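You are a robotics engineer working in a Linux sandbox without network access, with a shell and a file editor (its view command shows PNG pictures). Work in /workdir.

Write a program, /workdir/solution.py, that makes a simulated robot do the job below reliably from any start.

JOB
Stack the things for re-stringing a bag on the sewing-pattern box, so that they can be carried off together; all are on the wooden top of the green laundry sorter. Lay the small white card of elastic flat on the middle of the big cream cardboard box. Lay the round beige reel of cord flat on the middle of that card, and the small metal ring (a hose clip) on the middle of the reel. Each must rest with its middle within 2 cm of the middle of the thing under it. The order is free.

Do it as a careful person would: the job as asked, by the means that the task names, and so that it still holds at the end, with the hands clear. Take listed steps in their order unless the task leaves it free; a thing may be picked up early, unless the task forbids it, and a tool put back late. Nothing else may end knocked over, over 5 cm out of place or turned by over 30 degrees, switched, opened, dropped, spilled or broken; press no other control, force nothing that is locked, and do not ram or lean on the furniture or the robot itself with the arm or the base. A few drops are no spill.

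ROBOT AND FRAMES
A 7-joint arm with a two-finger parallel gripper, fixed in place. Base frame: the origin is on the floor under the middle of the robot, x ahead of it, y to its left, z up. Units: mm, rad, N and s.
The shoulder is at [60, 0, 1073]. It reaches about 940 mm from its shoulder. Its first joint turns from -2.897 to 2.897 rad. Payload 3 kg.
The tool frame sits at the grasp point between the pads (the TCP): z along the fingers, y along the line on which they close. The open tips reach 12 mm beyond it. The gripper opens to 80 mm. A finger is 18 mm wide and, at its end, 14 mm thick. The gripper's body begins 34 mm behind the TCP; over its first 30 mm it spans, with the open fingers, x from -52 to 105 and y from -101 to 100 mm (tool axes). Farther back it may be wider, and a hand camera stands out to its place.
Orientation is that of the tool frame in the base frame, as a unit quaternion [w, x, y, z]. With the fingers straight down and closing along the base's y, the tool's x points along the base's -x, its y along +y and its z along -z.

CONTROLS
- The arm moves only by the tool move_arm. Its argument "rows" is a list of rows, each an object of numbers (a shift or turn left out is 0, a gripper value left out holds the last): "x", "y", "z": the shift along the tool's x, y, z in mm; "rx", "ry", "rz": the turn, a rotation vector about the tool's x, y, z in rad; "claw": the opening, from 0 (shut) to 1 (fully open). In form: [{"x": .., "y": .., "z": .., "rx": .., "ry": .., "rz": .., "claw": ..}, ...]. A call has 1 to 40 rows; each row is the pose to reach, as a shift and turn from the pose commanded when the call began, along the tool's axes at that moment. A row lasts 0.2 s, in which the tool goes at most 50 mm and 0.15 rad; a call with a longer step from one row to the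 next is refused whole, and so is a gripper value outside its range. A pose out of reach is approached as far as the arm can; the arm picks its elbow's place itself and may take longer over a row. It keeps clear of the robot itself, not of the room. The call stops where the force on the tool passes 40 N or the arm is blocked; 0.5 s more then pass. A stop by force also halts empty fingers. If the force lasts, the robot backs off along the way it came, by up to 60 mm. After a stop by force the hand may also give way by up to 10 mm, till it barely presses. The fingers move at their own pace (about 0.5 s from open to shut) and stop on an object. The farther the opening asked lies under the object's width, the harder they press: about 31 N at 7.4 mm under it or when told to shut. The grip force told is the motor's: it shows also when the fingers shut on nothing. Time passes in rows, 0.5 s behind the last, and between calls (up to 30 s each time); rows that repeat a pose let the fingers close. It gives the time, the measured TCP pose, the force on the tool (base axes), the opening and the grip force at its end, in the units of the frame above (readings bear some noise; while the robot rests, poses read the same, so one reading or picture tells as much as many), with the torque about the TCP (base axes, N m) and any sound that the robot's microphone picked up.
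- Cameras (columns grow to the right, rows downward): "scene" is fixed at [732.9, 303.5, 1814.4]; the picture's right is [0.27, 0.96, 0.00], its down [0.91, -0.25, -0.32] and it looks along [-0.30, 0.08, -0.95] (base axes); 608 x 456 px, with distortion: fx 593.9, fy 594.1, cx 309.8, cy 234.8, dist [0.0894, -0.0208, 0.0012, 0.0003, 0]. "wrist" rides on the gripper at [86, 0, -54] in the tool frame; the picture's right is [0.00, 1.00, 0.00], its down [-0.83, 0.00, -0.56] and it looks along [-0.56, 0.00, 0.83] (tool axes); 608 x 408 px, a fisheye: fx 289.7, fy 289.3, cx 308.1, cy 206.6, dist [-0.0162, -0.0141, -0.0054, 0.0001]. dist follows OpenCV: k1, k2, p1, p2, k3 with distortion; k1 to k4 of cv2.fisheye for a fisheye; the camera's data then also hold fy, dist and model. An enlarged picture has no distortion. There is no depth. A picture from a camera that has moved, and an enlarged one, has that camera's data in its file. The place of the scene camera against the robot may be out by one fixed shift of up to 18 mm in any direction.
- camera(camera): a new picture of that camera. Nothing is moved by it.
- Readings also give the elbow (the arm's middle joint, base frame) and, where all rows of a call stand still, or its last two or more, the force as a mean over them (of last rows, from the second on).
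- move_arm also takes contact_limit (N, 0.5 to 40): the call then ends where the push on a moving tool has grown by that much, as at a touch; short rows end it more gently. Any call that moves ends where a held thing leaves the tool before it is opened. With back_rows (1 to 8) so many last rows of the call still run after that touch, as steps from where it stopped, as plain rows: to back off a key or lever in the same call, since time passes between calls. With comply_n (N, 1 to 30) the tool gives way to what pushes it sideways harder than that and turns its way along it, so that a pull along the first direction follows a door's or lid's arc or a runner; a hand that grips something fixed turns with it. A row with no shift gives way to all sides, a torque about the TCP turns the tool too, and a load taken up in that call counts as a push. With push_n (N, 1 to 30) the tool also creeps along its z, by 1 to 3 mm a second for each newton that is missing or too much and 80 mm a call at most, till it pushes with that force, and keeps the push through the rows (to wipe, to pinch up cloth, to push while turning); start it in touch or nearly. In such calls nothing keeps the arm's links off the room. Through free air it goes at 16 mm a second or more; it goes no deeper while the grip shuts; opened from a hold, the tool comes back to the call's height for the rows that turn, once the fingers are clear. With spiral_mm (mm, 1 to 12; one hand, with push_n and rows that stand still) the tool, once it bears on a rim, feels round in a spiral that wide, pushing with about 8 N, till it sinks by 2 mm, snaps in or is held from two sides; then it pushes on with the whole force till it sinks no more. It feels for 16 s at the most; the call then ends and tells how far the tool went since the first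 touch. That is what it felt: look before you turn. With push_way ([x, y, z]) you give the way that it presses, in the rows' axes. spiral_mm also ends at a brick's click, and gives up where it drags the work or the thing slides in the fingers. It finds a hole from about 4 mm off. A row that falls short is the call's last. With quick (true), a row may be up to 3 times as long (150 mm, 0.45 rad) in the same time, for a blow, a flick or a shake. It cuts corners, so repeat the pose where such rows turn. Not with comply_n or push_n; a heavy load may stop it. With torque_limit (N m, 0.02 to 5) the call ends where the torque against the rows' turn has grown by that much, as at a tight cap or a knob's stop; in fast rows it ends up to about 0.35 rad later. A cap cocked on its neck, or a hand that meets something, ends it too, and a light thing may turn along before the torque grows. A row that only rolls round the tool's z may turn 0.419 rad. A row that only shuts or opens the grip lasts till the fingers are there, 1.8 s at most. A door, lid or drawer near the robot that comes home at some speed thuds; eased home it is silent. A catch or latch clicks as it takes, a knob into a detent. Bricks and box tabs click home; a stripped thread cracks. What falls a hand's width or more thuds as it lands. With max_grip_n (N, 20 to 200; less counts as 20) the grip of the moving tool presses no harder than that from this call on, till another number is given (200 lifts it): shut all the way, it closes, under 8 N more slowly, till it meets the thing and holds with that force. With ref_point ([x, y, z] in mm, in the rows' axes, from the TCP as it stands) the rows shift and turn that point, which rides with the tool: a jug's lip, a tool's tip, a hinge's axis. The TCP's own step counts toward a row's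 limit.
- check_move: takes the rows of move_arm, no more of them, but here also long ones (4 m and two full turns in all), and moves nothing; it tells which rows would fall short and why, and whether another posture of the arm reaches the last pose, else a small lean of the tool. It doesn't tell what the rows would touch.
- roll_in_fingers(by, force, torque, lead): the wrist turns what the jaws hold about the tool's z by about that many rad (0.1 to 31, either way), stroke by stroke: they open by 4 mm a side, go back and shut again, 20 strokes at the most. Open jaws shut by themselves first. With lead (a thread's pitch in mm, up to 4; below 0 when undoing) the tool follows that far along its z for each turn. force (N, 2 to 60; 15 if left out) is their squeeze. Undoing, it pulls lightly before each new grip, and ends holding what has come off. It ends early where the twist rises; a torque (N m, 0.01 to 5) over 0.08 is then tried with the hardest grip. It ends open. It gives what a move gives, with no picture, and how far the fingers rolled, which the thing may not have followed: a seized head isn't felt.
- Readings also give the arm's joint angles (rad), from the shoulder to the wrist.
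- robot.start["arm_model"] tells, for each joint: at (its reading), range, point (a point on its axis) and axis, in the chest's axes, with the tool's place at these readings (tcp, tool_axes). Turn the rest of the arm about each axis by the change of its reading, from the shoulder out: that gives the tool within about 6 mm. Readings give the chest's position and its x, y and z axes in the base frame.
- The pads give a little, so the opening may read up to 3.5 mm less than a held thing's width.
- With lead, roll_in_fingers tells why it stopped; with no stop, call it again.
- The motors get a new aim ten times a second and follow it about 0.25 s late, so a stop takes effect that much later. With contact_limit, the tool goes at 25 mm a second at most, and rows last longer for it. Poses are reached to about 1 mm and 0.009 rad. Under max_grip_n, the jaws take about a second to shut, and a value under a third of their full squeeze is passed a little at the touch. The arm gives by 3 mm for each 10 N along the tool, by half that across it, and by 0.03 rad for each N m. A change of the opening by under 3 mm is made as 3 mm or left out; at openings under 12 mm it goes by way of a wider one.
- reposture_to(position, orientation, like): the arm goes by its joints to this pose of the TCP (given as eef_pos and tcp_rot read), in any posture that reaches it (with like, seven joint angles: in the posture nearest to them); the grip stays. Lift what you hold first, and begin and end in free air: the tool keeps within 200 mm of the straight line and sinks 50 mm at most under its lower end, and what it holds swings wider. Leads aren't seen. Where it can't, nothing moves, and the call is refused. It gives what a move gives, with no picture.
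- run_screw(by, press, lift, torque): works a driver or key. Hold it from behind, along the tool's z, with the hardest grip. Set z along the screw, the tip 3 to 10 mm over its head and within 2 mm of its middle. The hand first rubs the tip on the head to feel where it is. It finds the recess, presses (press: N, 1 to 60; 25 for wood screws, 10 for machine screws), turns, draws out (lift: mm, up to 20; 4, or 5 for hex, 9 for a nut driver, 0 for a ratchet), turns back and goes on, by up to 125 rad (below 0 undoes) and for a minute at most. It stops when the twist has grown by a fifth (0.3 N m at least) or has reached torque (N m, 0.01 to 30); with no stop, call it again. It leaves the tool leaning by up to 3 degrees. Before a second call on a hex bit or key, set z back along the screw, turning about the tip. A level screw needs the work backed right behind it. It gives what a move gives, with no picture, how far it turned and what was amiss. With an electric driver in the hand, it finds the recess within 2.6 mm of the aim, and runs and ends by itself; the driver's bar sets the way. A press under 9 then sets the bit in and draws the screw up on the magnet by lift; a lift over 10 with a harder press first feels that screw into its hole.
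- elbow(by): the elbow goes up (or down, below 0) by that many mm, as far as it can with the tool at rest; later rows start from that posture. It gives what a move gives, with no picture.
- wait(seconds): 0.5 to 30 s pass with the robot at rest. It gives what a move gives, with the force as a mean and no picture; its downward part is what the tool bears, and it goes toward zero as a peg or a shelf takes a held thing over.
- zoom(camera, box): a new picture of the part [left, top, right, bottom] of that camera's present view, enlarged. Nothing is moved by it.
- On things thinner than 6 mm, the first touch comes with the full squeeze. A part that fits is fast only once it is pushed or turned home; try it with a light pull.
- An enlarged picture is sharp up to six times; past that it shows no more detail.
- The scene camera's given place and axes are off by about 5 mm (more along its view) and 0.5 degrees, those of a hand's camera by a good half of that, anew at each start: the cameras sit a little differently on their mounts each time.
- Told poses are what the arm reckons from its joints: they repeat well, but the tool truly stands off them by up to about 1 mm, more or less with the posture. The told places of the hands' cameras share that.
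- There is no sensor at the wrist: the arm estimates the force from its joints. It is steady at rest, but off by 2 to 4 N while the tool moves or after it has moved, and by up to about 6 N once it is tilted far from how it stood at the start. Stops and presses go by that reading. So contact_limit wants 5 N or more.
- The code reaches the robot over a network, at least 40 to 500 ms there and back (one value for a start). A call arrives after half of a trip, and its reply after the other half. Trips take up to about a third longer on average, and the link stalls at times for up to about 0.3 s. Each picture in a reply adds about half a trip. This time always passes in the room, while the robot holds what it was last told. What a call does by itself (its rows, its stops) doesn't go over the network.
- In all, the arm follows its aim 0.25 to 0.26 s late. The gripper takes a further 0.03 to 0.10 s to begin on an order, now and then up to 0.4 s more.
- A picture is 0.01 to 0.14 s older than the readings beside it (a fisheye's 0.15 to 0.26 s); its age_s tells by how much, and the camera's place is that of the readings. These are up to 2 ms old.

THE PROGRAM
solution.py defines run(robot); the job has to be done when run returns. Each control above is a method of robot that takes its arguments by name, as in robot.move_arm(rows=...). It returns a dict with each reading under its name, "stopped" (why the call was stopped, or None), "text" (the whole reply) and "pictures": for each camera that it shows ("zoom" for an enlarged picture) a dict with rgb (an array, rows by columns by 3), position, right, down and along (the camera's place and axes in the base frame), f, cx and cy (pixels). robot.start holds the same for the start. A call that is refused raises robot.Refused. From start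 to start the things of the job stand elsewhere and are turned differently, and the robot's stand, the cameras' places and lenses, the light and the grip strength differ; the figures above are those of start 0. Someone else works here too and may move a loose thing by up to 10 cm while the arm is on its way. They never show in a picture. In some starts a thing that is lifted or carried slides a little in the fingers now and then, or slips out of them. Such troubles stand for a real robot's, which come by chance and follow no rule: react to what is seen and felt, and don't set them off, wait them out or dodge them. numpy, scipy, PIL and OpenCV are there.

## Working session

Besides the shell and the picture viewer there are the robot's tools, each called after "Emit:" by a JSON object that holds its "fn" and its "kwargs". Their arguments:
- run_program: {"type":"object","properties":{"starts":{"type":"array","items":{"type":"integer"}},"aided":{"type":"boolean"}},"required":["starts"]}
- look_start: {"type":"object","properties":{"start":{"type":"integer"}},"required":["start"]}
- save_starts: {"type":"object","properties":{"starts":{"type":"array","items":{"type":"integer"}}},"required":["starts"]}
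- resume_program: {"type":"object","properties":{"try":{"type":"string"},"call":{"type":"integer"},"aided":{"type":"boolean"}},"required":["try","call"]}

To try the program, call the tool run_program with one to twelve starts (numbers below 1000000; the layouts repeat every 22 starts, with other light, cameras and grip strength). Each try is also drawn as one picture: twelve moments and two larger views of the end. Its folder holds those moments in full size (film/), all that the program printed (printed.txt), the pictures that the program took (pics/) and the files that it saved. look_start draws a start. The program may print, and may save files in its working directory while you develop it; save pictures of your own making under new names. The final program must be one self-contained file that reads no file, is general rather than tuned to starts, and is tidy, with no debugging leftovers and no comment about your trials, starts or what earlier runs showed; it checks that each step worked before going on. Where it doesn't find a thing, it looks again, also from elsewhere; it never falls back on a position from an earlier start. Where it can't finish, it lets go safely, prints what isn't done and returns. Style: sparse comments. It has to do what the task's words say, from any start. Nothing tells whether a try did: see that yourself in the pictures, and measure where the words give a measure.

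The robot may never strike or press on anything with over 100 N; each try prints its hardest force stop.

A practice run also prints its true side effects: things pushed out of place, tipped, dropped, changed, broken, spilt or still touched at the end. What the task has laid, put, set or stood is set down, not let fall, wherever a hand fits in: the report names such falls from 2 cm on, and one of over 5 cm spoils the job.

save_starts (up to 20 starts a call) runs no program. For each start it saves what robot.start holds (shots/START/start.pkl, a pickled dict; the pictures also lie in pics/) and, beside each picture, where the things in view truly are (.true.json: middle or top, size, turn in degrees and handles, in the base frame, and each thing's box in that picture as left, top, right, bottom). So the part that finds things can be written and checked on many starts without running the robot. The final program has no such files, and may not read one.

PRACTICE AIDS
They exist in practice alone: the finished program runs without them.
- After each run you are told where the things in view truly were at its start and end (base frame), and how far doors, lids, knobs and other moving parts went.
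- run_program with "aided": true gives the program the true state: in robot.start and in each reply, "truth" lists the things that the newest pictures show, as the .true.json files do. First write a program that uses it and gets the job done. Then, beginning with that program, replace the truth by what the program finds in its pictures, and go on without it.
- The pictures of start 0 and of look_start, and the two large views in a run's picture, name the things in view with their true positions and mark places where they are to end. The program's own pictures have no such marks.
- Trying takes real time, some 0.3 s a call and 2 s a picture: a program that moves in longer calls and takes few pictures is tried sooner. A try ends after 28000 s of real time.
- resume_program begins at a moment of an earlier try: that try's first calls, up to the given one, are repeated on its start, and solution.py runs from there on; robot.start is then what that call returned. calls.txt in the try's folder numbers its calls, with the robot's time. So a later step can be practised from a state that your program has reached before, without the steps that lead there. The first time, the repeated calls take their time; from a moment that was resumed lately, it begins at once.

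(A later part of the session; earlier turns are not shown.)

Emit:
{"fn": "run_program", "kwargs": {"starts": [220,221,222,223,224,225,226,227,228,229,230], "aided": true}}

```text
start 220: the program ran to its end; ended at 171 s after 79 calls; force stops 0; side effects: none; picture: runs/035_start220/film.png
truly, at the start (base frame, mm): elastic card middle [583.0, 233.0, 873.0], turned 45.0 degrees; pattern box middle [457.0, 445.0, 903.0], turned -146.0 degrees; cord reel middle [493.0, 665.0, 878.0], turned 22.0 degrees; large hose clip middle [683.0, 228.0, 872.0], turned 28.0 degrees; coin middle [299.0, 687.0, 877.0], turned 75.0 degrees; door key middle [315.0, 703.0, 880.0], turned 105.0 degrees; trinket dish middle [315.0, 703.0, 880.0], turned 75.0 degrees; coin middle [337.0, 697.0, 877.0], turned 155.0 degrees; coin middle [304.0, 723.0, 879.0], turned 114.0 degrees
truly, at the end (base frame, mm): elastic card middle [455.0, 444.0, 943.0], turned 45.0 degrees; pattern box middle [457.0, 446.0, 903.0], turned -146.0 degrees; cord reel middle [456.0, 444.0, 958.0], turned 21.0 degrees; large hose clip middle [456.0, 443.0, 972.0], turned 37.0 degrees; coin middle [337.0, 697.0, 877.0], turned 155.0 degrees; coin middle [299.0, 687.0, 877.0], turned 75.0 degrees; door key middle [315.0, 703.0, 880.0], turned 105.0 degrees; trinket dish middle [315.0, 703.0, 880.0], turned 75.0 degrees; sorter middle drawer middle [583.0, 371.0, 751.0], slid to 0.0 (shut 0.0, open 257.0); coin middle [304.0, 723.0, 879.0], turned 114.0 degrees; sorter left drawer middle [319.0, 636.0, 751.0], slid to 0.0 (shut 0.0, open 257.0); colour catcher box middle [836.0, 257.0, 948.0], turned -45.0 degrees
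truly, parts that move: sorter middle drawer slides from 0 (shut) to 257 (open) mm: 0 at the start, 0 to 0 on the way, 0 at the end; sorter left drawer slides from 0 (shut) to 257 (open) mm: 0 at the start, 0 to 0 on the way, 0 at the end; sorter right drawer slides from 0 (shut) to 257 (open) mm: 0 at the start, 0 to 0 on the way, 0 at the end
Done: the card, the reel and the hose clip are stacked on the box.

start 221: the program ran to its end; ended at 167 s after 77 calls; force stops 0; side effects: none; picture: runs/035_start221/film.png
truly, at the start (base frame, mm): elastic card middle [681.0, 44.0, 873.0], turned 45.0 degrees; pattern box middle [559.0, 346.0, 903.0], turned -128.0 degrees; cord reel middle [481.0, 604.0, 878.0], turned -98.0 degrees; large hose clip middle [616.0, 145.0, 872.0], turned 134.0 degrees; colour catcher box middle [871.0, 80.0, 948.0], turned -45.0 degrees; sorter middle drawer middle [619.0, 194.0, 751.0], slid to 0.0 (shut 0.0, open 257.0)
truly, at the end (base frame, mm): elastic card middle [559.0, 346.0, 943.0], turned 45.0 degrees; pattern box middle [559.0, 346.0, 903.0], turned -128.0 degrees; cord reel middle [561.0, 345.0, 958.0], turned -97.0 degrees; large hose clip middle [560.0, 345.0, 972.0], turned 134.0 degrees; coin middle [359.0, 534.0, 877.0], turned 155.0 degrees; door key middle [337.0, 540.0, 880.0], turned 105.0 degrees; trinket dish middle [337.0, 539.0, 880.0], turned 75.0 degrees; coin middle [321.0, 523.0, 877.0], turned 75.0 degrees; sorter middle drawer middle [619.0, 194.0, 751.0], slid to 0.0 (shut 0.0, open 257.0); coin middle [326.0, 559.0, 879.0], turned 114.0 degrees; sorter left drawer middle [354.0, 459.0, 751.0], slid to 0.0 (shut 0.0, open 257.0); colour catcher box middle [871.0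, 80.0, 948.0], turned -45.0 degrees; colour catcher box middle [912.0, 119.0, 948.0], turned -43.0 degrees
truly, parts that move: sorter middle drawer slides from 0 (shut) to 257 (open) mm: 0 at the start, 0 to 0 on the way, 0 at the end; sorter left drawer slides from 0 (shut) to 257 (open) mm: 0 at the start, 0 to 0 on the way, 0 at the end; sorter right drawer slides from 0 (shut) to 257 (open) mm: 0 at the start, 0 to 0 on the way, 0 at the end
Done: the card, the reel and the hose clip are stacked on the box.

start 222: the program ran to its end; ended at 169 s after 86 calls; force stops 0; side effects: none; picture: runs/035_start222/film.png
truly, at the start (base frame, mm): elastic card middle [426.0, 402.0, 873.0], turned 45.0 degrees; pattern box middle [656.0, 467.0, 903.0], turned 68.0 degrees; cord reel middle [360.0, 531.0, 878.0], turned 146.0 degrees; large hose clip middle [713.0, 211.0, 872.0], turned 106.0 degrees
truly, at the end (base frame, mm): elastic card middle [658.0, 467.0, 943.0], turned 50.0 degrees; pattern box middle [656.0, 467.0, 903.0], turned 68.0 degrees; cord reel middle [656.0, 466.0, 958.0], turned 146.0 degrees; large hose clip middle [656.0, 466.0, 972.0], turned 105.0 degrees; colour catcher box middle [800.0, 292.0, 948.0], turned -45.0 degrees; colour catcher box middle [842.0, 331.0, 948.0], turned -43.0 degrees; sorter middle drawer middle [548.0, 407.0, 751.0], slid to 0.0 (shut 0.0, open 257.0); colour catcher box middle [895.0, 204.0, 948.0], turned -42.0 degrees; colour catcher box middle [935.0, 240.0, 948.0], turned -47.0 degrees
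truly, parts that move: sorter middle drawer slides from 0 (shut) to 257 (open) mm: 0 at the start, 0 to 0 on the way, 0 at the end; sorter left drawer slides from 0 (shut) to 257 (open) mm: 0 at the start, 0 to 0 on the way, 0 at the end; sorter right drawer slides from 0 (shut) to 257 (open) mm: 0 at the start, 0 to 0 on the way, 0 at the end
moved 11 stic card [486.0, 346.0, 873.0] 50.0 tilt 0
Trying again: the card of elastic does not show where it was.
Done: the card, the reel and the hose clip are stacked on the box.

start 223: the program ran to its end; ended at 166 s after 77 calls; force stops 0; side effects: none; picture: runs/035_start223/film.png
truly, at the start (base frame, mm): elastic card middle [576.0, 301.0, 873.0], turned 45.0 degrees; pattern box middle [508.0, 639.0, 903.0], turned 96.0 degrees; cord reel middle [334.0, 494.0, 878.0], turned -133.0 degrees; large hose clip middle [762.0, 486.0, 872.0], turned 82.0 degrees; colour catcher box middle [836.0, 257.0, 948.0], turned -45.0 degrees
truly, at the end (base frame, mm): elastic card middle [508.0, 640.0, 943.0], turned 106.0 degrees; pattern box middle [508.0, 639.0, 903.0], turned 96.0 degrees; cord reel middle [508.0, 639.0, 958.0], turned -133.0 degrees; large hose clip middle [509.0, 638.0, 972.0], turned 81.0 degrees; coin middle [297.0, 737.0, 877.0], turned 155.0 degrees; door key middle [275.0, 743.0, 880.0], turned 105.0 degrees; trinket dish middle [275.0, 743.0, 880.0], turned 75.0 degrees; coin middle [258.0, 727.0, 877.0], turned 75.0 degrees; coin middle [264.0, 763.0, 879.0], turned 114.0 degrees
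truly, parts that move: sorter left drawer slides from 0 (shut) to 257 (open) mm: 0 at the start, 0 to 0 on the way, 0 at the end; sorter middle drawer slides from 0 (shut) to 257 (open) mm: 0 at the start, 0 to 0 on the way, 0 at the end; sorter right drawer slides from 0 (shut) to 257 (open) mm: 0 at the start, 0 to 0 on the way, 0 at the end
Done: the card, the reel and the hose clip are stacked on the box.

start 224: the program ran to its end; ended at 221 s after 114 calls; force stops 0; side effects: none; picture: runs/035_start224/film.png
truly, at the start (base frame, mm): elastic card middle [603.0, 189.0, 873.0], turned 45.0 degrees; pattern box middle [525.0, 531.0, 903.0], turned -151.0 degrees; cord reel middle [431.0, 667.0, 878.0], turned 132.0 degrees; large hose clip middle [656.0, 242.0, 872.0], turned 14.0 degrees; colour catcher box middle [730.0, 292.0, 948.0], turned -45.0 degrees; colour catcher box middle [824.0, 204.0, 948.0], turned -42.0 degrees
truly, at the end (base frame, mm): elastic card middle [527.0, 533.0, 943.0], turned 45.0 degrees; pattern box middle [526.0, 531.0, 903.0], turned -151.0 degrees; cord reel middle [527.0, 534.0, 958.0], turned 132.0 degrees; large hose clip middle [527.0, 535.0, 972.0], turned 13.0 degrees; colour catcher box middle [730.0, 292.0, 948.0], turned -45.0 degrees; colour catcher box middle [771.0, 331.0, 948.0], turned -43.0 degrees; coin middle [285.0, 679.0, 877.0], turned 155.0 degrees; door key middle [263.0, 685.0, 880.0], turned 105.0 degrees; trinket dish middle [263.0, 684.0, 880.0], turned 75.0 degrees; coin middle [246.0, 668.0, 877.0], turned 75.0 degrees; coin middle [252.0, 704.0, 879.0], turned 114.0 degrees
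truly, parts that move: sorter middle drawer slides from 0 (shut) to 257 (open) mm: 0 at the start, 0 to 0 on the way, 0 at the end; sorter right drawer slides from 0 (shut) to 257 (open) mm: 0 at the start, 0 to 0 on the way, 0 at the end
Trying again: the card of elastic is not in the fingers.
Trying again: the card of elastic is not in the fingers.
Done: the card, the reel and the hose clip are stacked on the box.

start 225: the program ran to its end; ended at 161 s after 92 calls; force stops 0; side effects: none; picture: runs/035_start225/film.png
truly, at the start (base frame, mm): elastic card middle [728.0, 288.0, 873.0], turned 45.0 degrees; pattern box middle [587.0, 660.0, 903.0], turned 40.0 degrees; cord reel middle [481.0, 455.0, 878.0], turned 96.0 degrees; large hose clip middle [636.0, 487.0, 872.0], turned 28.0 degrees
truly, at the end (base frame, mm): elastic card middle [587.0, 659.0, 943.0], turned 45.0 degrees; pattern box middle [587.0, 660.0, 903.0], turned 40.0 degrees; cord reel middle [588.0, 660.0, 958.0], turned 94.0 degrees; large hose clip middle [589.0, 659.0, 972.0], turned -33.0 degrees; coin middle [329.0, 726.0, 877.0], turned 155.0 degrees; door key middle [307.0, 732.0, 880.0], turned 105.0 degrees; trinket dish middle [308.0, 732.0, 880.0], turned 75.0 degrees; coin middle [291.0, 716.0, 877.0], turned 75.0 degrees; coin middle [296.0, 752.0, 879.0], turned 114.0 degrees; sorter middle drawer middle [583.0, 442.0, 751.0], slid to 0.0 (shut 0.0, open 257.0); sorter left drawer middle [319.0, 706.0, 751.0], slid to 0.0 (shut 0.0, open 257.0); colour catcher box middle [836.0, 327.0, 948.0], turned -45.0 degrees; colour catcher box middle [877.0, 366.0, 948.0], turned -43.0 degrees
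truly, parts that move: sorter middle drawer slides from 0 (shut) to 257 (open) mm: 0 at the start, 0 to 0 on the way, 0 at the end; sorter left drawer slides from 0 (shut) to 257 (open) mm: 0 at the start, 0 to 0 on the way, 0 at the end; sorter right drawer slides from 0 (shut) to 257 (open) mm: 0 at the start, 0 to 0 on the way, 0 at the end
Trying again: the card of elastic does not show where it was.
moved 44 cord reel [503.0, 420.0, 878.0] 94.0 tilt 0
moved 46 cord reel [525.0, 387.0, 878.0] 94.0 tilt 0
Done: the card, the reel and the hose clip are stacked on the box.

start 226: the program ran to its end; ended at 182 s after 85 calls; force stops 0; side effects: none; picture: runs/035_start226/film.png
truly, at the start (base frame, mm): elastic card middle [722.0, 356.0, 873.0], turned 45.0 degrees; pattern box middle [492.0, 482.0, 903.0], turned 140.0 degrees; cord reel middle [331.0, 426.0, 878.0], turned 130.0 degrees; large hose clip middle [617.0, 194.0, 872.0], turned 39.0 degrees; colour catcher box middle [800.0, 221.0, 948.0], turned -45.0 degrees
truly, at the end (base frame, mm): elastic card middle [493.0, 481.0, 943.0], turned 45.0 degrees; pattern box middle [492.0, 482.0, 903.0], turned 140.0 degrees; cord reel middle [494.0, 480.0, 958.0], turned 130.0 degrees; large hose clip middle [494.0, 481.0, 972.0], turned 38.0 degrees; coin middle [282.0, 609.0, 877.0], turned 155.0 degrees; door key middle [261.0, 615.0, 880.0], turned 105.0 degrees; trinket dish middle [261.0, 614.0, 880.0], turned 75.0 degrees; coin middle [244.0, 598.0, 877.0], turned 75.0 degrees; coin middle [249.0, 634.0, 879.0], turned 114.0 degrees; colour catcher box middle [800.0, 221.0, 948.0], turned -45.0 degrees; colour catcher box middle [842.0, 260.0, 948.0], turned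 -43.0 degrees
truly, parts that move: sorter middle drawer slides from 0 (shut) to 257 (open) mm: 0 at the start, 0 to 0 on the way, 0 at the end; sorter left drawer slides from 0 (shut) to 257 (open) mm: 0 at the start, 0 to 0 on the way, 0 at the end; sorter right drawer slides from 0 (shut) to 257 (open) mm: 0 at the start, 0 to 0 on the way, 0 at the end
Done: the card, the reel and the hose clip are stacked on the box.

start 227: the program ran to its end; ended at 193 s after 95 calls; force stops 0; side effects: none; picture: runs/035_start227/film.png
truly, at the start (base frame, mm): elastic card middle [398.0, 505.0, 873.0], turned 45.0 degrees; pattern box middle [516.0, 631.0, 903.0], turned 145.0 degrees; cord reel middle [369.0, 750.0, 878.0], turned 169.0 degrees; large hose clip middle [681.0, 498.0, 872.0], turned -108.0 degrees
truly, at the end (base frame, mm): elastic card middle [517.0, 631.0, 943.0], turned 45.0 degrees; pattern box middle [516.0, 631.0, 903.0], turned 145.0 degrees; cord reel middle [515.0, 631.0, 958.0], turned -61.0 degrees; large hose clip middle [516.0, 633.0, 972.0], turned -88.0 degrees; sorter middle drawer middle [513.0, 442.0, 751.0], slid to 0.0 (shut 0.0, open 257.0); coin middle [227.0, 807.0, 877.0], turned 155.0 degrees; door key middle [206.0, 813.0, 880.0], turned 105.0 degrees; trinket dish middle [206.0, 812.0, 880.0], turned 75.0 degrees; coin middle [189.0, 796.0, 877.0], turned 75.0 degrees; colour catcher box middle [765.0, 327.0, 948.0], turned -45.0 degrees; colour catcher box middle [806.0, 366.0, 948.0], turned -43.0 degrees; sorter left drawer middle [248.0, 706.0, 751.0], slid to 0.0 (shut 0.0, open 257.0); coin middle [194.0, 832.0, 879.0], turned 114.0 degrees
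truly, parts that move: sorter middle drawer slides from 0 (shut) to 257 (open) mm: 0 at the start, 0 to 0 on the way, 0 at the end; sorter left drawer slides from 0 (shut) to 257 (open) mm: 0 at the start, 0 to 0 on the way, 0 at the end; sorter right drawer slides from 0 (shut) to 257 (open) mm: 0 at the start, 0 to 0 on the way, 0 at the end
Done: the card, the reel and the hose clip are stacked on the box.

start 228: the program ran to its end; ended at 192 s after 104 calls; force stops 0; side effects: none; picture: runs/035_start228/film.png
truly, at the start (base frame, mm): elastic card middle [694.0, 260.0, 873.0], turned 45.0 degrees; pattern box middle [508.0, 440.0, 903.0], turned 122.0 degrees; cord reel middle [334.0, 590.0, 878.0], turned -43.0 degrees; large hose clip middle [718.0, 455.0, 872.0], turned 145.0 degrees
truly, at the end (base frame, mm): elastic card middle [508.0, 439.0, 943.0], turned 46.0 degrees; pattern box middle [508.0, 440.0, 903.0], turned 122.0 degrees; cord reel middle [508.0, 439.0, 958.0], turned -49.0 degrees; large hose clip middle [509.0, 439.0, 972.0], turned 150.0 degrees; colour catcher box middle [871.0, 292.0, 948.0], turned -45.0 degrees; coin middle [342.0, 763.0, 877.0], turned 155.0 degrees; coin middle [304.0, 752.0, 877.0], turned 75.0 degrees; door key middle [320.0, 769.0, 880.0], turned 105.0 degrees; sorter left drawer middle [354.0, 671.0, 751.0], slid to 0.0 (shut 0.0, open 257.0); trinket dish middle [320.0, 769.0, 880.0], turned 75.0 degrees; colour catcher box middle [912.0, 331.0, 948.0], turned -43.0 degrees; coin middle [309.0, 788.0, 879.0], turned 114.0 degrees
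truly, parts that move: sorter middle drawer slides from 0 (shut) to 257 (open) mm: 0 at the start, 0 to 0 on the way, 0 at the end; sorter left drawer slides from 0 (shut) to 257 (open) mm: 0 at the start, 0 to 0 on the way, 0 at the end; sorter right drawer slides from 0 (shut) to 257 (open) mm: 0 at the start, 0 to 0 on the way, 0 at the end
Trying again: the reel of cord is not in the fingers.
Done: the card, the reel and the hose clip are stacked on the box.

start 229: the program ran to its end; ended at 165 s after 81 calls; force stops 0; side effects: none; picture: runs/035_start229/film.png
truly, at the start (base frame, mm): elastic card middle [515.0, 241.0, 873.0], turned 45.0 degrees; pattern box middle [374.0, 523.0, 903.0], turned 148.0 degrees; cord reel middle [416.0, 793.0, 878.0], turned -115.0 degrees; large hose clip middle [603.0, 602.0, 872.0], turned -163.0 degrees; colour catcher box middle [729.0, 292.0, 948.0], turned -45.0 degrees; colour catcher box middle [824.0, 204.0, 948.0], turned -42.0 degrees; colour catcher box middle [771.0, 331.0, 948.0], turned -43.0 degrees; sorter right drawer middle [742.0, 142.0, 751.0], slid to 0.0 (shut 0.0, open 257.0); colour catcher box middle [864.0, 240.0, 948.0], turned -47.0 degrees
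truly, at the end (base frame, mm): elastic card middle [376.0, 521.0, 943.0], turned 55.0 degrees; pattern box middle [374.0, 523.0, 903.0], turned 148.0 degrees; cord reel middle [377.0, 524.0, 958.0], turned -107.0 degrees; large hose clip middle [376.0, 525.0, 972.0], turned -162.0 degrees; coin middle [287.0, 755.0, 877.0], turned 155.0 degrees; coin middle [249.0, 745.0, 877.0], turned 75.0 degrees; door key middle [266.0, 761.0, 880.0], turned 105.0 degrees; trinket dish middle [266.0, 761.0, 880.0], turned 75.0 degrees; coin middle [254.0, 781.0, 879.0], turned 114.0 degrees; colour catcher box middle [729.0, 292.0, 948.0], turned -45.0 degrees
truly, parts that move: sorter right drawer slides from 0 (shut) to 257 (open) mm: 0 at the start, 0 to 0 on the way, 0 at the end; sorter middle drawer slides from 0 (shut) to 257 (open) mm: 0 at the start, 0 to 0 on the way, 0 at the end; sorter left drawer slides from 0 (shut) to 257 (open) mm: 0 at the start, 0 to 0 on the way, 0 at the end
Done: the card, the reel and the hose clip are stacked on the box.

start 230: the program ran to its end; ended at 152 s after 81 calls; force stops 0; side effects: none; picture: runs/035_start230/film.png
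truly, at the start (base frame, mm): elastic card middle [657.0, 507.0, 873.0], turned 45.0 degrees; pattern box middle [342.0, 568.0, 903.0], turned -127.0 degrees; cord reel middle [162.0, 668.0, 878.0], turned 68.0 degrees; large hose clip middle [528.0, 359.0, 872.0], turned 41.0 degrees
truly, at the end (base frame, mm): elastic card middle [343.0, 570.0, 943.0], turned 45.0 degrees; pattern box middle [342.0, 568.0, 903.0], turned -127.0 degrees; cord reel middle [344.0, 568.0, 958.0], turned 68.0 degrees; large hose clip middle [343.0, 567.0, 972.0], turned 42.0 degrees; coin middle [214.0, 820.0, 877.0], turned 155.0 degrees; coin middle [176.0, 810.0, 877.0], turned 75.0 degrees; door key middle [192.0, 826.0, 880.0], turned 105.0 degrees; trinket dish middle [193.0, 826.0, 880.0], turned 75.0 degrees; sorter left drawer middle [248.0, 706.0, 751.0], slid to 0.0 (shut 0.0, open 257.0); coin middle [181.0, 846.0, 879.0], turned 114.0 degrees; sorter middle drawer middle [513.0, 442.0, 751.0], slid to 0.0 (shut 0.0, open 257.0)
truly, parts that move: sorter left drawer slides from 0 (shut) to 257 (open) mm: 0 at the start, 0 to 0 on the way, 0 at the end; sorter middle drawer slides from 0 (shut) to 257 (open) mm: 0 at the start, 0 to 0 on the way, 0 at the end; sorter right drawer slides from 0 (shut) to 257 (open) mm: 0 at the start, 0 to 0 on the way, 0 at the end
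Done: the card, the reel and the hose clip are stacked on the box.
```

```bash
cd /workdir && cat build.sh && ./build.sh final && wc -l solution.py && awk 'length>120 {print FILENAME": "FNR}' solution.py && python3 -m pyflakes solution.py 2>&1 | head
```

```text
#!/bin/bash
cd /workdir
cat src/a_vision.py src/b_arm.py src/c_plan.py src/d_job.py > main.py
case $1 in
 final) cp main.py solution.py;;
 truth) (cat main.py; echo "OVERRIDE=True"; cat src/z_debug.py $2) > solution.py;;
 *) (cat main.py; echo "OVERRIDE=False"; cat src/z_debug.py $2) > solution.py;;
esac
python3 -c "import solution"
1493 solution.py
python3.13: No module named pyflakes
```

```bash
cd /workdir && cat src/a_vision.py
```

```text
"""Stack the card of elastic, the reel of cord and the hose clip on the sewing-pattern box.

The scene camera gives rough places and the wrist camera exact ones. A hand pose is
[x, y, z, heading, lean]: the wrist camera looks along the heading, and a positive lean
swings the fingertips that way. Lengths are in mm, angles in rad.
"""
import copy
import itertools
from dataclasses import dataclass, replace

import cv2
import numpy as np
from scipy import ndimage
from scipy.optimize import least_squares
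from scipy.spatial.transform import Rotation

BOX, CARD, REEL, CLIP, DISH = "pattern box", "card of elastic", "reel of cord", "hose clip", "dish"
STACK = [BOX, CARD, REEL, CLIP]

SORTER_HEIGHT = 868.0
SORTER_DEPTH = 411.0
WALL_GAP = 5.0
CARTON_HEIGHT = 160.0
CARTON_BAND = 30.0  # the purple cartons have a pale band at their foot


class Trouble(Exception):
    """A step did not work."""


class Lost(Trouble):
    """A thing cannot be found or got at, so that trying again is of no use."""


def unit(angle):
    return np.stack([np.cos(angle), np.sin(angle)], -1)


def turned(xy, angle):
    c, s = np.cos(angle), np.sin(angle)
    return np.stack([c * xy[..., 0] - s * xy[..., 1], s * xy[..., 0] + c * xy[..., 1]], -1)


def at_height(xy, z):
    return np.concatenate([xy, np.broadcast_to(z, xy.shape[:-1])[..., None]], -1)


def square_grid(centre, half, step):
    ticks = np.arange(-round(half / step), round(half / step) + 1) * step
    return np.stack(np.meshgrid(ticks, ticks), -1) + centre


def combinations(*axes):
    return np.array(list(itertools.product(*axes)), float)


def length(v):
    return np.linalg.norm(v, axis=-1)


# ---------------------------------------------------------------- the things

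def line(a, b, z, count):
    """Edge points (x, y, z, nx, ny) from a to b; the normal points to the brighter, left side."""
    a, b = np.array(a, float), np.array(b, float)
    points = a + (b - a) * ((np.arange(count) + 0.5) / count)[:, None]
    return np.hstack([at_height(points, z), np.tile(turned(b - a, np.pi / 2) / length(b - a), (count, 1))])


def rectangle(left, right, low, high, z, spacing, inside):
    corners = np.array([(left, low), (right, low), (right, high), (left, high)], float)[::inside]
    return np.vstack([line(a, b, z, max(1, round(length(b - a) / spacing)))
                      for a, b in zip(corners, np.roll(corners, -1, 0))])


def ellipse(centre, radii, z, count, inside):
    rays = unit(np.arange(count) * 2 * np.pi / count)
    normals = -inside * rays / radii
    return np.hstack([at_height(centre + rays * radii, z), normals / length(normals)[:, None]])


def circle(radius, z, count, inside):
    return ellipse((0, 0), (radius, radius), z, count, inside)


# Tones, as weights of the logarithms of red, green and blue.
BLUE, RED = (0.0, 0.0, 1.0), (1.0, 0.0, 0.0)
WHITENESS = (-1.0, -1.5, 2.5)
PALENESS = (-0.7, 0.0, 1.7)
CREAMINESS = (-1.0, 2.0, 0.0)
WOODINESS = (1.0, 0.0, -1.0)
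PURPLENESS = (0.3, -1.0, 0.7)
BRIGHT, DARK = 1, -1


@dataclass(frozen=True)
class Mark:
    """Edges that show in one tone; unsigned ones may be brighter on either side."""
    edges: np.ndarray
    tone: tuple = BLUE
    signed: bool = True


@dataclass(frozen=True)
class Shape:
    half: tuple
    height: float
    round: bool
    marks: list = ()
    step: float = 1.0  # of the grid on which it is searched for
    yaws: tuple = (0.0,)
    enough: float = 0.55


CARD_PLATE = 5.6  # height of the card itself, where it sticks out of the elastic
CARD_END = np.vstack([line((25, 26), (25, 42), CARD_PLATE, 5), line((25, 42.5), (-25, 42.5), CARD_PLATE, 16),
                      line((-25, 42), (-25, 26), CARD_PLATE, 5)])
CARD_SIDE = line((26.3, -22), (26.3, 22), CARD_PLATE, 10)
HALF_TURN = (-1, -1, 1, -1, -1)
SHAPES = {
    BOX: Shape((110, 80), 70, False, [
        Mark(np.vstack([rectangle(-110, 110, -57.6, 80, 70, 10, BRIGHT),
                        rectangle(-72.6, 72.6, 48, 72, 70, 10, DARK),
                        ellipse((0, -35.2), (30.8, 19.2), 70, 32, DARK)]))],
        5.0, np.radians(range(0, 360, 4)), enough=0.76),
    CARD: Shape((26.5, 42.5), 10, False, [
        Mark(np.vstack([CARD_END, CARD_END * HALF_TURN, CARD_SIDE, CARD_SIDE * HALF_TURN]), PALENESS)],
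        2.0, np.radians(range(0, 180, 5)), enough=0.76),
    REEL: Shape((32, 32), 20, True, [
        Mark(np.vstack([circle(22.2, 20, 48, DARK), circle(4.8, 20, 16, DARK)]), PALENESS),
        Mark(circle(31.7, 20, 36, BRIGHT), PALENESS, signed=False)], 1.5),
    CLIP: Shape((13.2, 13.2), 9, True, [
        Mark(np.vstack([circle(13.1, 9, 48, BRIGHT), circle(11.7, 9, 48, DARK)]), PALENESS)], 0.6),
    DISH: Shape((55, 55), 24, True, [Mark(circle(54.5, 24, 60, BRIGHT))], 3.0),
}
# From afar the clip is a blurred grey ring, darker than what it lies on.
CLIP_SPOT = replace(SHAPES[CLIP], step=2.0, marks=[
    Mark(np.vstack([circle(15, 7, 32, DARK), circle(9.8, 7, 32, BRIGHT)]), WOODINESS),
    Mark(circle(14.5, 5, 32, DARK), RED)])
CARD_ON_LID = replace(SHAPES[CARD], enough=0.55, marks=[
    Mark(rectangle(-26, 26, -24.5, 24.5, 7.5, 5, BRIGHT), WHITENESS),
    Mark(np.vstack([CARD_END, CARD_END * HALF_TURN]), signed=False)])
REEL_UNDERSIDE = replace(SHAPES[REEL], enough=0.6, marks=[
    Mark(circle(4.8, 20, 24, DARK)), Mark(circle(31.7, 20, 48, BRIGHT), signed=False)])
ON_EDGE = {CARD: Shape((26.5, 22), 72, False), REEL: Shape((32, 10), 64, False), CLIP: Shape((13.2, 4.5), 26, False)}


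@dataclass
class Block:
    """An upright prism with a rounded rectangle for its plan."""
    xy: np.ndarray
    yaw: float
    half: tuple
    top: float
    rounding: float = 0.0

    def beside(self, xy):
        d = np.abs(turned(xy - self.xy, -self.yaw)) - self.half + self.rounding
        return length(np.maximum(d, 0)) + np.minimum(d.max(-1), 0) - self.rounding

    def distance(self, points):
        side, over = self.beside(points[..., :2]), points[..., 2] - self.top
        return np.where((side > 0) & (over > 0), np.hypot(side, over), np.maximum(side, over))

    def hull(self, margin=0.0, foot=SORTER_HEIGHT):
        rim = unit(np.arange(24) * np.pi / 12)
        if not self.rounding:
            rim /= np.abs(rim).max(1, keepdims=True)
        rim = self.xy + turned(rim * np.add(self.half, margin), self.yaw)
        return np.vstack([at_height(rim, foot), at_height(rim, self.top)])


@dataclass
class Heap(Block):
    """A block that fills only a part of its rectangle, given by the distances to that part on a grid."""
    grid: np.ndarray = None
    gaps: np.ndarray = None

    def beside(self, xy):
        origin = self.grid[0, 0]
        cells = (xy - origin).reshape(-1, 2) @ np.linalg.inv([self.grid[1, 0] - origin, self.grid[0, 1] - origin])
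        return ndimage.map_coordinates(self.gaps, cells.T, order=1, mode="nearest").reshape(xy.shape[:-1])


@dataclass
class Thing:
    name: str
    xy: np.ndarray
    foot: float
    yaw: float = 0.0
    score: float = 0.0  # by how much it matched better than needed
    on_edge: bool = False

    @property
    def shape(self):
        return (ON_EDGE if self.on_edge else SHAPES)[self.name]

    @property
    def top(self):
        return self.foot + self.shape.height

    @property
    def block(self):
        return Block(self.xy, self.yaw, self.shape.half, self.top, self.shape.half[0] * self.shape.round)

    def hull(self, margin=0.0):
        return self.block.hull(margin, self.foot)


@dataclass
class Worktop:
    """The sorter's top as a strip; the heading points across it, to the wall."""
    heading: float
    front: float

    def depth(self, xy):
        return xy @ unit(self.heading) - self.front

    def along(self, xy):
        return xy @ unit(self.heading + np.pi / 2)

    def point(self, depth, along):
        return turned(np.stack([self.front + depth, along], -1), self.heading)

    def holds(self, xy, margin=0.0):
        return np.abs(self.depth(xy) - SORTER_DEPTH / 2) < SORTER_DEPTH / 2 - margin


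# ---------------------------------------------------------------- seeing

class View:
    """A picture with its camera, and a mask of the pixels that can be trusted."""

    def __init__(self, picture):
        self.lens = picture
        self.position = np.array(picture["position"], float)
        self.axes = np.array([picture[k] for k in ("right", "down", "along")], float)
        self.rgb = np.asarray(picture["rgb"], np.float32)
        self.tones = {}
        self.open = np.ones(self.rgb.shape[:2], np.uint8)
        if picture.get("model") == "fisheye":
            v, u = np.indices(self.open.shape)
            self.open[np.hypot(u - picture["cx"], v - picture["cy"]) > 0.49 * self.open.shape[1]] = 0

    def pixels(self, points):
        x, y, z = np.moveaxis((points - self.position) @ self.axes.T, -1, 0)
        lens, k = self.lens, self.lens.get("dist")
        if lens.get("model") == "fisheye":
            r = np.hypot(x, y) + 1e-9
            t = np.minimum(np.arctan2(r, z), 1.5)
            s = t * (1 + k[0] * t ** 2 + k[1] * t ** 4 + k[2] * t ** 6 + k[3] * t ** 8) / r
            a, b = x * s, y * s
        else:
            z = np.maximum(z, 1e-3)
            a, b = np.clip(x / z, -5, 5), np.clip(y / z, -5, 5)
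            if k is not None:
                r = np.minimum(a * a + b * b, 2.0)
                s = 1 + k[0] * r + k[1] * r ** 2 + k[4] * r ** 3
                a, b = (a * s + 2 * k[2] * a * b + k[3] * (r + 2 * a * a),
                        b * s + 2 * k[3] * a * b + k[2] * (r + 2 * b * b))
        return np.stack([lens["cx"] + lens["f"] * a, lens["cy"] + lens.get("fy", lens["f"]) * b],
                        -1).astype(np.float32)

    def remounted(self, shift, turn=(0, 0, 0)):
        view = copy.copy(self)
        view.position, view.axes = self.position + shift, Rotation.from_rotvec(turn).apply(self.axes)
        return view

    def pixel_size(self, point):
        return length(point - self.position) / self.lens["f"]

    def without(self, bodies):
        """The same view with these convex bodies, each a set of points, masked out."""
        view = copy.copy(self)
        view.open = self.open.copy()
        for points in bodies:
            if ((points - self.position) @ self.axes[2]).max() > 0:
                cv2.fillConvexPoly(view.open, cv2.convexHull(np.round(self.pixels(points)).astype(np.int32)), 0)
        return view

    def purple(self):
        """What is clearly purple, and what is faintly so right beside that."""
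        tone = self.tone(PURPLENESS, 1.2)
        mask = ndimage.maximum_filter(ndimage.minimum_filter((tone > 0.25) & self.open, 3), 21) & (tone > 0.1)
        for operation, size in ((cv2.MORPH_CLOSE, 15), (cv2.MORPH_DILATE, 3)):
            mask = cv2.morphologyEx(mask, operation, np.ones((size, size), np.uint8))
        return mask

    def without_purple(self):
        view = copy.copy(self)
        view.open = self.open & (1 - self.purple())
        return view

    def shows(self, pixels):
        return cv2.remap(self.open, pixels, None, cv2.INTER_NEAREST)

    def tone(self, weights, blur):
        blur = round(float(np.clip(blur, 0.5, 5)) * 4) / 4
        if (weights, blur) not in self.tones:
            self.tones[weights, blur] = np.log(cv2.GaussianBlur(self.rgb, (0, 0), blur) + 8) @ np.float32(weights)
        return self.tones[weights, blur]

    def slopes(self, weights, grid, z):
        """The tone's gradient over a level grid, softly normalised, and where it is known."""
        points = at_height(grid, z)
        step = length(grid[0, 1] - grid[0, 0])
        pixels = self.pixels(points)
        tone = self.tone(weights, 0.4 * step / self.pixel_size(points.mean((0, 1))))
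        flat = cv2.GaussianBlur(sample(tone, pixels), (0, 0), 0.7)
        known = cv2.erode(self.shows(pixels), np.ones((3, 3), np.uint8)).astype(np.float32)
        slope = np.stack(np.gradient(flat)[::-1], -1)
        return slope * (known / np.hypot(length(slope), 0.04))[..., None], known


def sample(image, pixels):
    return cv2.remap(image, pixels, None, cv2.INTER_LINEAR, borderMode=cv2.BORDER_REPLICATE)


def pattern_search(score, start, steps, rounds):
    """Maximise a vectorised score by trying all neighbours and halving the steps."""
    moves = combinations(*[(0, -s, s) if s else (0,) for s in steps])
    best = np.array(start, float)
    for _ in range(rounds):
        scores = score(best + moves)
        best = best + moves[scores.argmax()]
        if scores.argmax() == 0:
            moves = moves / 2
    return best, float(scores.max())


LEAST_SHOWN = 0.4
TILT_DOUBT = 0.08


def doubled(vectors):
    """Vectors with their angles doubled, so that opposite ones become equal."""
    x, y = vectors[..., 0], vectors[..., 1]
    return np.stack([x * x - y * y, 2 * x * y], -1)


def candidates(view, shape, foot, centre, radius, allowed, count):
    """The level poses on a grid where the shape's edges fit best."""
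    edges = np.vstack([mark.edges for mark in shape.marks])
    pad = int(length(edges[:, :2]).max() / shape.step) + 2
    grid = square_grid(centre, radius + pad * shape.step, shape.step)
    fields = []
    for mark in shape.marks:
        slope, known = view.slopes(mark.tone, grid, foot + mark.edges[0, 2])
        fields.append(slope if mark.signed else doubled(slope))
    grid = grid[pad:-pad, pad:-pad]

    def correlate(field, points, values):
        kernel = np.zeros((2 * pad + 1, 2 * pad + 1) + field.shape[2:], np.float32)
        u, v = np.round(points / shape.step).astype(int).T + pad
        np.add.at(kernel, (v, u), values / len(edges))
        return cv2.matchTemplate(field, kernel, cv2.TM_CCORR)

    best, best_yaw = np.zeros(grid.shape[:2], np.float32), np.zeros(grid.shape[:2])
    for yaw in shape.yaws:
        fit = 0
        for mark, field in zip(shape.marks, fields):
            normals = turned(mark.edges[:, 3:], yaw)
            fit += correlate(field, turned(mark.edges, yaw), normals if mark.signed else doubled(normals))
        fit /= np.sqrt(np.maximum(correlate(known, turned(edges, yaw), 1.0), LEAST_SHOWN))
        best_yaw[fit > best] = yaw
        best = np.maximum(best, fit)
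    peaks = (best == ndimage.maximum_filter(best, 7)) & (best > 0.15)
    peaks[peaks] = allowed(grid[peaks])
    return [(*grid[peaks][i], foot, best_yaw[peaks][i], 0, 0) for i in np.argsort(-best[peaks])[:count]]


def edge_fit(view, shape, poses, gap, blur):
    """For each pose (x, y, foot, yaw, two tilts): how well the edges in sight show, from -1 to 1."""
    axes = Rotation.from_euler("ZYX", poses[:, 3:]).as_matrix().transpose(0, 2, 1)
    origins = at_height(poses[:, :2], poses[:, 2] + length(axes[:, :2, 2] * shape.half))[:, None]
    fits, shown = [], []
    for mark in shape.marks:
        ahead, left, behind, right = [
            view.pixels(origins + (mark.edges[:, :3] + at_height(gap * turned(mark.edges[:, 3:], way), 0.0)) @ axes)
            for way in np.arange(4) * np.pi / 2]
        tone = view.tone(mark.tone, blur)
        across = sample(tone, ahead) - sample(tone, behind)
        along = sample(tone, left) - sample(tone, right)
        rise = across if mark.signed else np.abs(across) - np.abs(along)
        shown.append(view.shows(ahead) & view.shows(behind))
        fits.append(shown[-1] * rise / np.sqrt(across ** 2 + 4 * along ** 2 + 0.1 ** 2))
    return np.hstack(fits).mean(1) / np.maximum(np.hstack(shown).mean(1), LEAST_SHOWN)


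def refined(view, name, pose, shape, tilted):
    pixel = view.pixel_size(np.add(pose[:3], (0, 0, shape.height)))
    for gap in [2 * shape.step] * tilted + [shape.step, min(shape.step, max(1.5 * pixel, 1.3))]:
        steps = np.r_[1, 1, 0, np.array([not shape.round, 2 * tilted, 2 * tilted]) / max(shape.half)] * gap / 2
        pose, score = pattern_search(lambda p: edge_fit(view, shape, p, gap, 0.5 * gap / pixel), pose, steps, 8)
    return Thing(name, pose[:2], pose[2], pose[3], score - shape.enough - TILT_DOUBT * tilted)


def matches(view, name, foot, centre, radius, allowed=lambda xy: True, shape=None, tilted=False):
    """Places where the thing may lie at this height, the likeliest first."""
    shape = shape or SHAPES[name]
    found = [refined(view, name, pose, shape, tilted)
             for pose in candidates(view, shape, foot, centre, radius, allowed, 3 if tilted else 5)]
    return sorted(found, key=lambda thing: -thing.score)


LID_GRID = square_grid(np.zeros(2), 108, 1.0)[30:-30]


def lid_darkness(view, box):
    """How much darker than its surroundings each spot of the lid is, and where that shows."""
    pixels = view.pixels(at_height(box.xy + turned(LID_GRID, box.yaw), box.top))
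    tone = sample(view.tone(CREAMINESS, 0.75), pixels)
    return ndimage.maximum_filter(tone, 45) - tone, view.shows(pixels) > 0


def lid_print(view, box):
    darkness, shown = lid_darkness(view, box)
    return ndimage.binary_erosion(shown & (darkness > 0.85))


def card_on_lid(view, box, printed):
    """The white card hardly stands out on the lid, so it is also found by the print that it hides."""
    darkness, shown = lid_darkness(view, box)
    keep = printed & shown & (LID_GRID % 2 == 0).all(-1)
    hidden = np.clip((0.75 - darkness[keep]) / 0.15, -1, 1)
    if (hidden > 0).sum() < 12:
        return []
    spots = box.xy + turned(LID_GRID[keep], box.yaw)
    spots += (view.position[:2] - spots) * CARD_PLATE / (view.position[2] - box.top)
    middle = np.median(spots[hidden > 0], 0)
    near = length(spots - middle) < 90
    spots, hidden = spots[near], hidden[near] / max(np.maximum(hidden[near], 0).sum(), 50)

    def covers(poses):
        inside = np.abs(turned(spots - poses[:, None, :2], -poses[:, 3:4])) < CARD_ON_LID.half
        return inside.all(-1) @ hidden

    poses = combinations(*(middle[:, None] + np.arange(-42, 43, 3)), [box.top], CARD_ON_LID.yaws, [0], [0])
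    poses = poses[np.argsort(-np.concatenate([covers(part) for part in np.array_split(poses, 40)]))[:400]]
    blur = 1.0 / view.pixel_size(at_height(middle, box.top))

    def fit(poses):
        return (covers(poses) + edge_fit(view, CARD_ON_LID, poses, 1.8, blur)) / 2

    pose, score = max((pattern_search(fit, pose, (1.5, 1.5, 0, 0.04, 0, 0), 10)
                       for pose in poses[np.argsort(-fit(poses))[:6]]), key=lambda result: result[1])
    return [Thing(CARD, pose[:2], box.top, pose[3], score - CARD_ON_LID.enough)]


def housing_yaw(view, clip):
    """The direction in which the clip's screw housing sticks out."""
    yaws = np.radians(np.arange(0, 360, 4))[:, None]
    patch = turned(combinations(np.linspace(13.8, 16, 4), np.linspace(-4, 4, 7)), yaws)
    paleness = sample(view.tone(PALENESS, 1.0), view.pixels(at_height(clip.xy + patch, clip.top)))
    return float(yaws[paleness.mean(1).argmax(), 0])


def find_on_edge(view, name, worktop, centre):
    """A thing that stands on its edge, as a lump of sharp outlines of its width on the bare wood."""
    width, height = 2 * ON_EDGE[name].half[0], ON_EDGE[name].height / 2
    grid = square_grid(centre, 170, 1.0)
    pixels = view.pixels(at_height(grid, SORTER_HEIGHT + height))
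    behind = grid + (grid - view.position[:2]) * height / (view.position[2] - SORTER_HEIGHT - height)
    bare = ndimage.minimum_filter((view.shows(pixels) > 0) & worktop.holds(behind, 6), 11)
    tone = cv2.GaussianBlur(sample(view.tone(BLUE, 0.5), pixels), (0, 0), 1.0)
    sharp = bare & (np.hypot(*np.gradient(tone - cv2.GaussianBlur(tone, (0, 0), 4.0))) > 0.028)
    groups, count = ndimage.label(ndimage.maximum_filter(sharp, 13))
    found = []
    for group in range(1, count + 1):
        cells = grid[sharp & (groups == group)].astype(np.float32)
        middle, size, degrees = cv2.minAreaRect(cells)
        misfit = np.abs(np.array(size) / (width + 4) - 1)
        if len(cells) > 3 * width and misfit.min() < 0.35 and max(size) < 2 * width:
            found.append(Thing(name, np.array(middle), SORTER_HEIGHT,
                               np.radians(degrees + 90 * misfit.argmin()), on_edge=True))
    return min(found, key=lambda thing: length(thing.xy - centre), default=None)


def find_worktop(views, centre, headings, fronts):
    """The strip, of the sorter's depth, whose edges best part the wood from its surroundings."""
    grid = square_grid(centre, 600, 3.0)
    slope = np.array([view.slopes(WOODINESS, grid, SORTER_HEIGHT)[0] for view in views])
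    strong = length(slope) > 0.3
    grid, slope = np.broadcast_to(grid - centre, slope.shape)[strong], slope[strong]
    bins = np.arange(-900, 901)
    best = (0.0, None)
    for heading in headings:
        across = slope @ unit(heading)
        votes = np.histogram(grid @ unit(heading), bins - 0.5, weights=across ** 3)[0]
        votes = ndimage.gaussian_filter1d(votes, 2.0)
        fit = np.interp(fronts, bins[:-1], votes) - np.interp(fronts + SORTER_DEPTH, bins[:-1], votes)
        if fit.max() > best[0]:
            best = (fit.max(), Worktop(heading, centre @ unit(heading) + fronts[fit.argmax()]))
    return best[1]


def find_cartons(views, worktop, centre):
    """Blocks for the tall purple cartons: places whose foot and top look purple in every view."""
    step = 3.0
    grid = centre + turned(square_grid(0, 750, step), worktop.heading)
    possible, seen = worktop.holds(grid), False
    for view in views:
        purple = view.purple()
        for height in (CARTON_HEIGHT - 2, CARTON_BAND):
            pixels = view.pixels(at_height(grid, SORTER_HEIGHT + height))
            hit = cv2.remap(purple, pixels, None, cv2.INTER_NEAREST) > 0
            possible &= hit | (view.shows(pixels) == 0)
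        seen = seen | hit
    taken = ndimage.binary_opening(possible & seen, np.ones((3, 3)))
    groups, count = ndimage.label(ndimage.binary_dilation(taken, iterations=8))
    blocks = []
    for group in range(1, count + 1):
        plan = ndimage.grey_closing(taken & (groups == group), 21)
        if (plan & taken).sum() > 60:
            middle, size, degrees = cv2.minAreaRect(grid[plan].astype(np.float32))
            gaps = step * (ndimage.distance_transform_edt(~plan) - ndimage.distance_transform_edt(plan) - 1)
            blocks.append(Heap(np.array(middle), np.radians(degrees), np.array(size) / 2 + step,
                               SORTER_HEIGHT + CARTON_HEIGHT, grid=grid, gaps=gaps))
    return blocks


# The outline of a black finger pad as the wrist camera sees it: tool x, y from the pad's face, z.
PAD_OUTLINE = np.array([(8.8, 2.0, 9.7), (8.8, 9.0, 9.7), (8.8, 9.0, -5.5), (-8.8, 9.0, -5.5), (-8.8, 2.0, -5.5)])


def mounting_error(view, tcp, tool, opening, box):
    """The wrist camera's shift and turn on its mount (tool axes), from the finger pads and the box's lid."""
    share = np.linspace(0.15, 0.85, 8)[:, None]
    pads, pad_ways = [], []
    for side in (-1, 1):
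        corners = ((PAD_OUTLINE + (0, opening / 2, 0)) * (1, side, 1))[::side]
        for a, b in zip(corners, corners[1:]):
            pads.append(a + share * (b - a))
            pad_ways.append(np.tile((b - a) / length(b - a), (len(share), 1)))
    pads, pad_ways = tool.apply(np.vstack(pads)) + tcp, tool.apply(np.vstack(pad_ways))
    edges = box.shape.marks[0].edges
    ways = np.vstack([pad_ways, at_height(turned(edges[:, 3:5], box.yaw - np.pi / 2), 0.0)])
    spread = np.array([3, 3, 3, 0.006, 0.006, 0.006, 10, 10, 0.05])

    def project(x, ahead=0.0):
        lid = at_height(box.xy + x[6:8] + turned(edges[:, :2], box.yaw + x[8]), box.top)
        return view.remounted(*tool.apply(x[:6].reshape(2, 3))).pixels(np.vstack([pads, lid]) + ahead * ways)

    x, tone = np.zeros(9), view.tone((0, 0.5, 0.5), 0.7)
    for reach in (14, 6, 3):
        normals = turned(project(x, 1.0) - project(x), -np.pi / 2)
        normals /= length(normals)[:, None]
        scans = (project(x)[:, None] + normals[:, None] * np.linspace(-reach, reach, 41)[:, None]).astype(np.float32)
        rise = ndimage.gaussian_filter1d(sample(tone, scans), 14 / reach, axis=1, order=1) * 20 / reach
        found = scans[np.arange(len(scans)), rise.argmax(1)]
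        clear = (rise.max(1) > 0.05) & ((np.arange(len(scans)) < len(pads)) | view.shows(scans).all(1))

        def misfit(y):
            return np.r_[((project(y * spread) - found) * normals).sum(1)[clear], 0.5 * y]

        fit = least_squares(misfit, x / spread, loss="cauchy", f_scale=reach / 4,
                            jac=lambda y: np.array([misfit(y + d) - misfit(y) for d in 0.02 * np.eye(9)]).T / 0.02)
        x = fit.x * spread
    plausible = np.abs(fit.x).max() < 5 and np.median(np.abs(fit.fun)) < 0.8
    return x[:6].reshape(2, 3) if plausible else None
```

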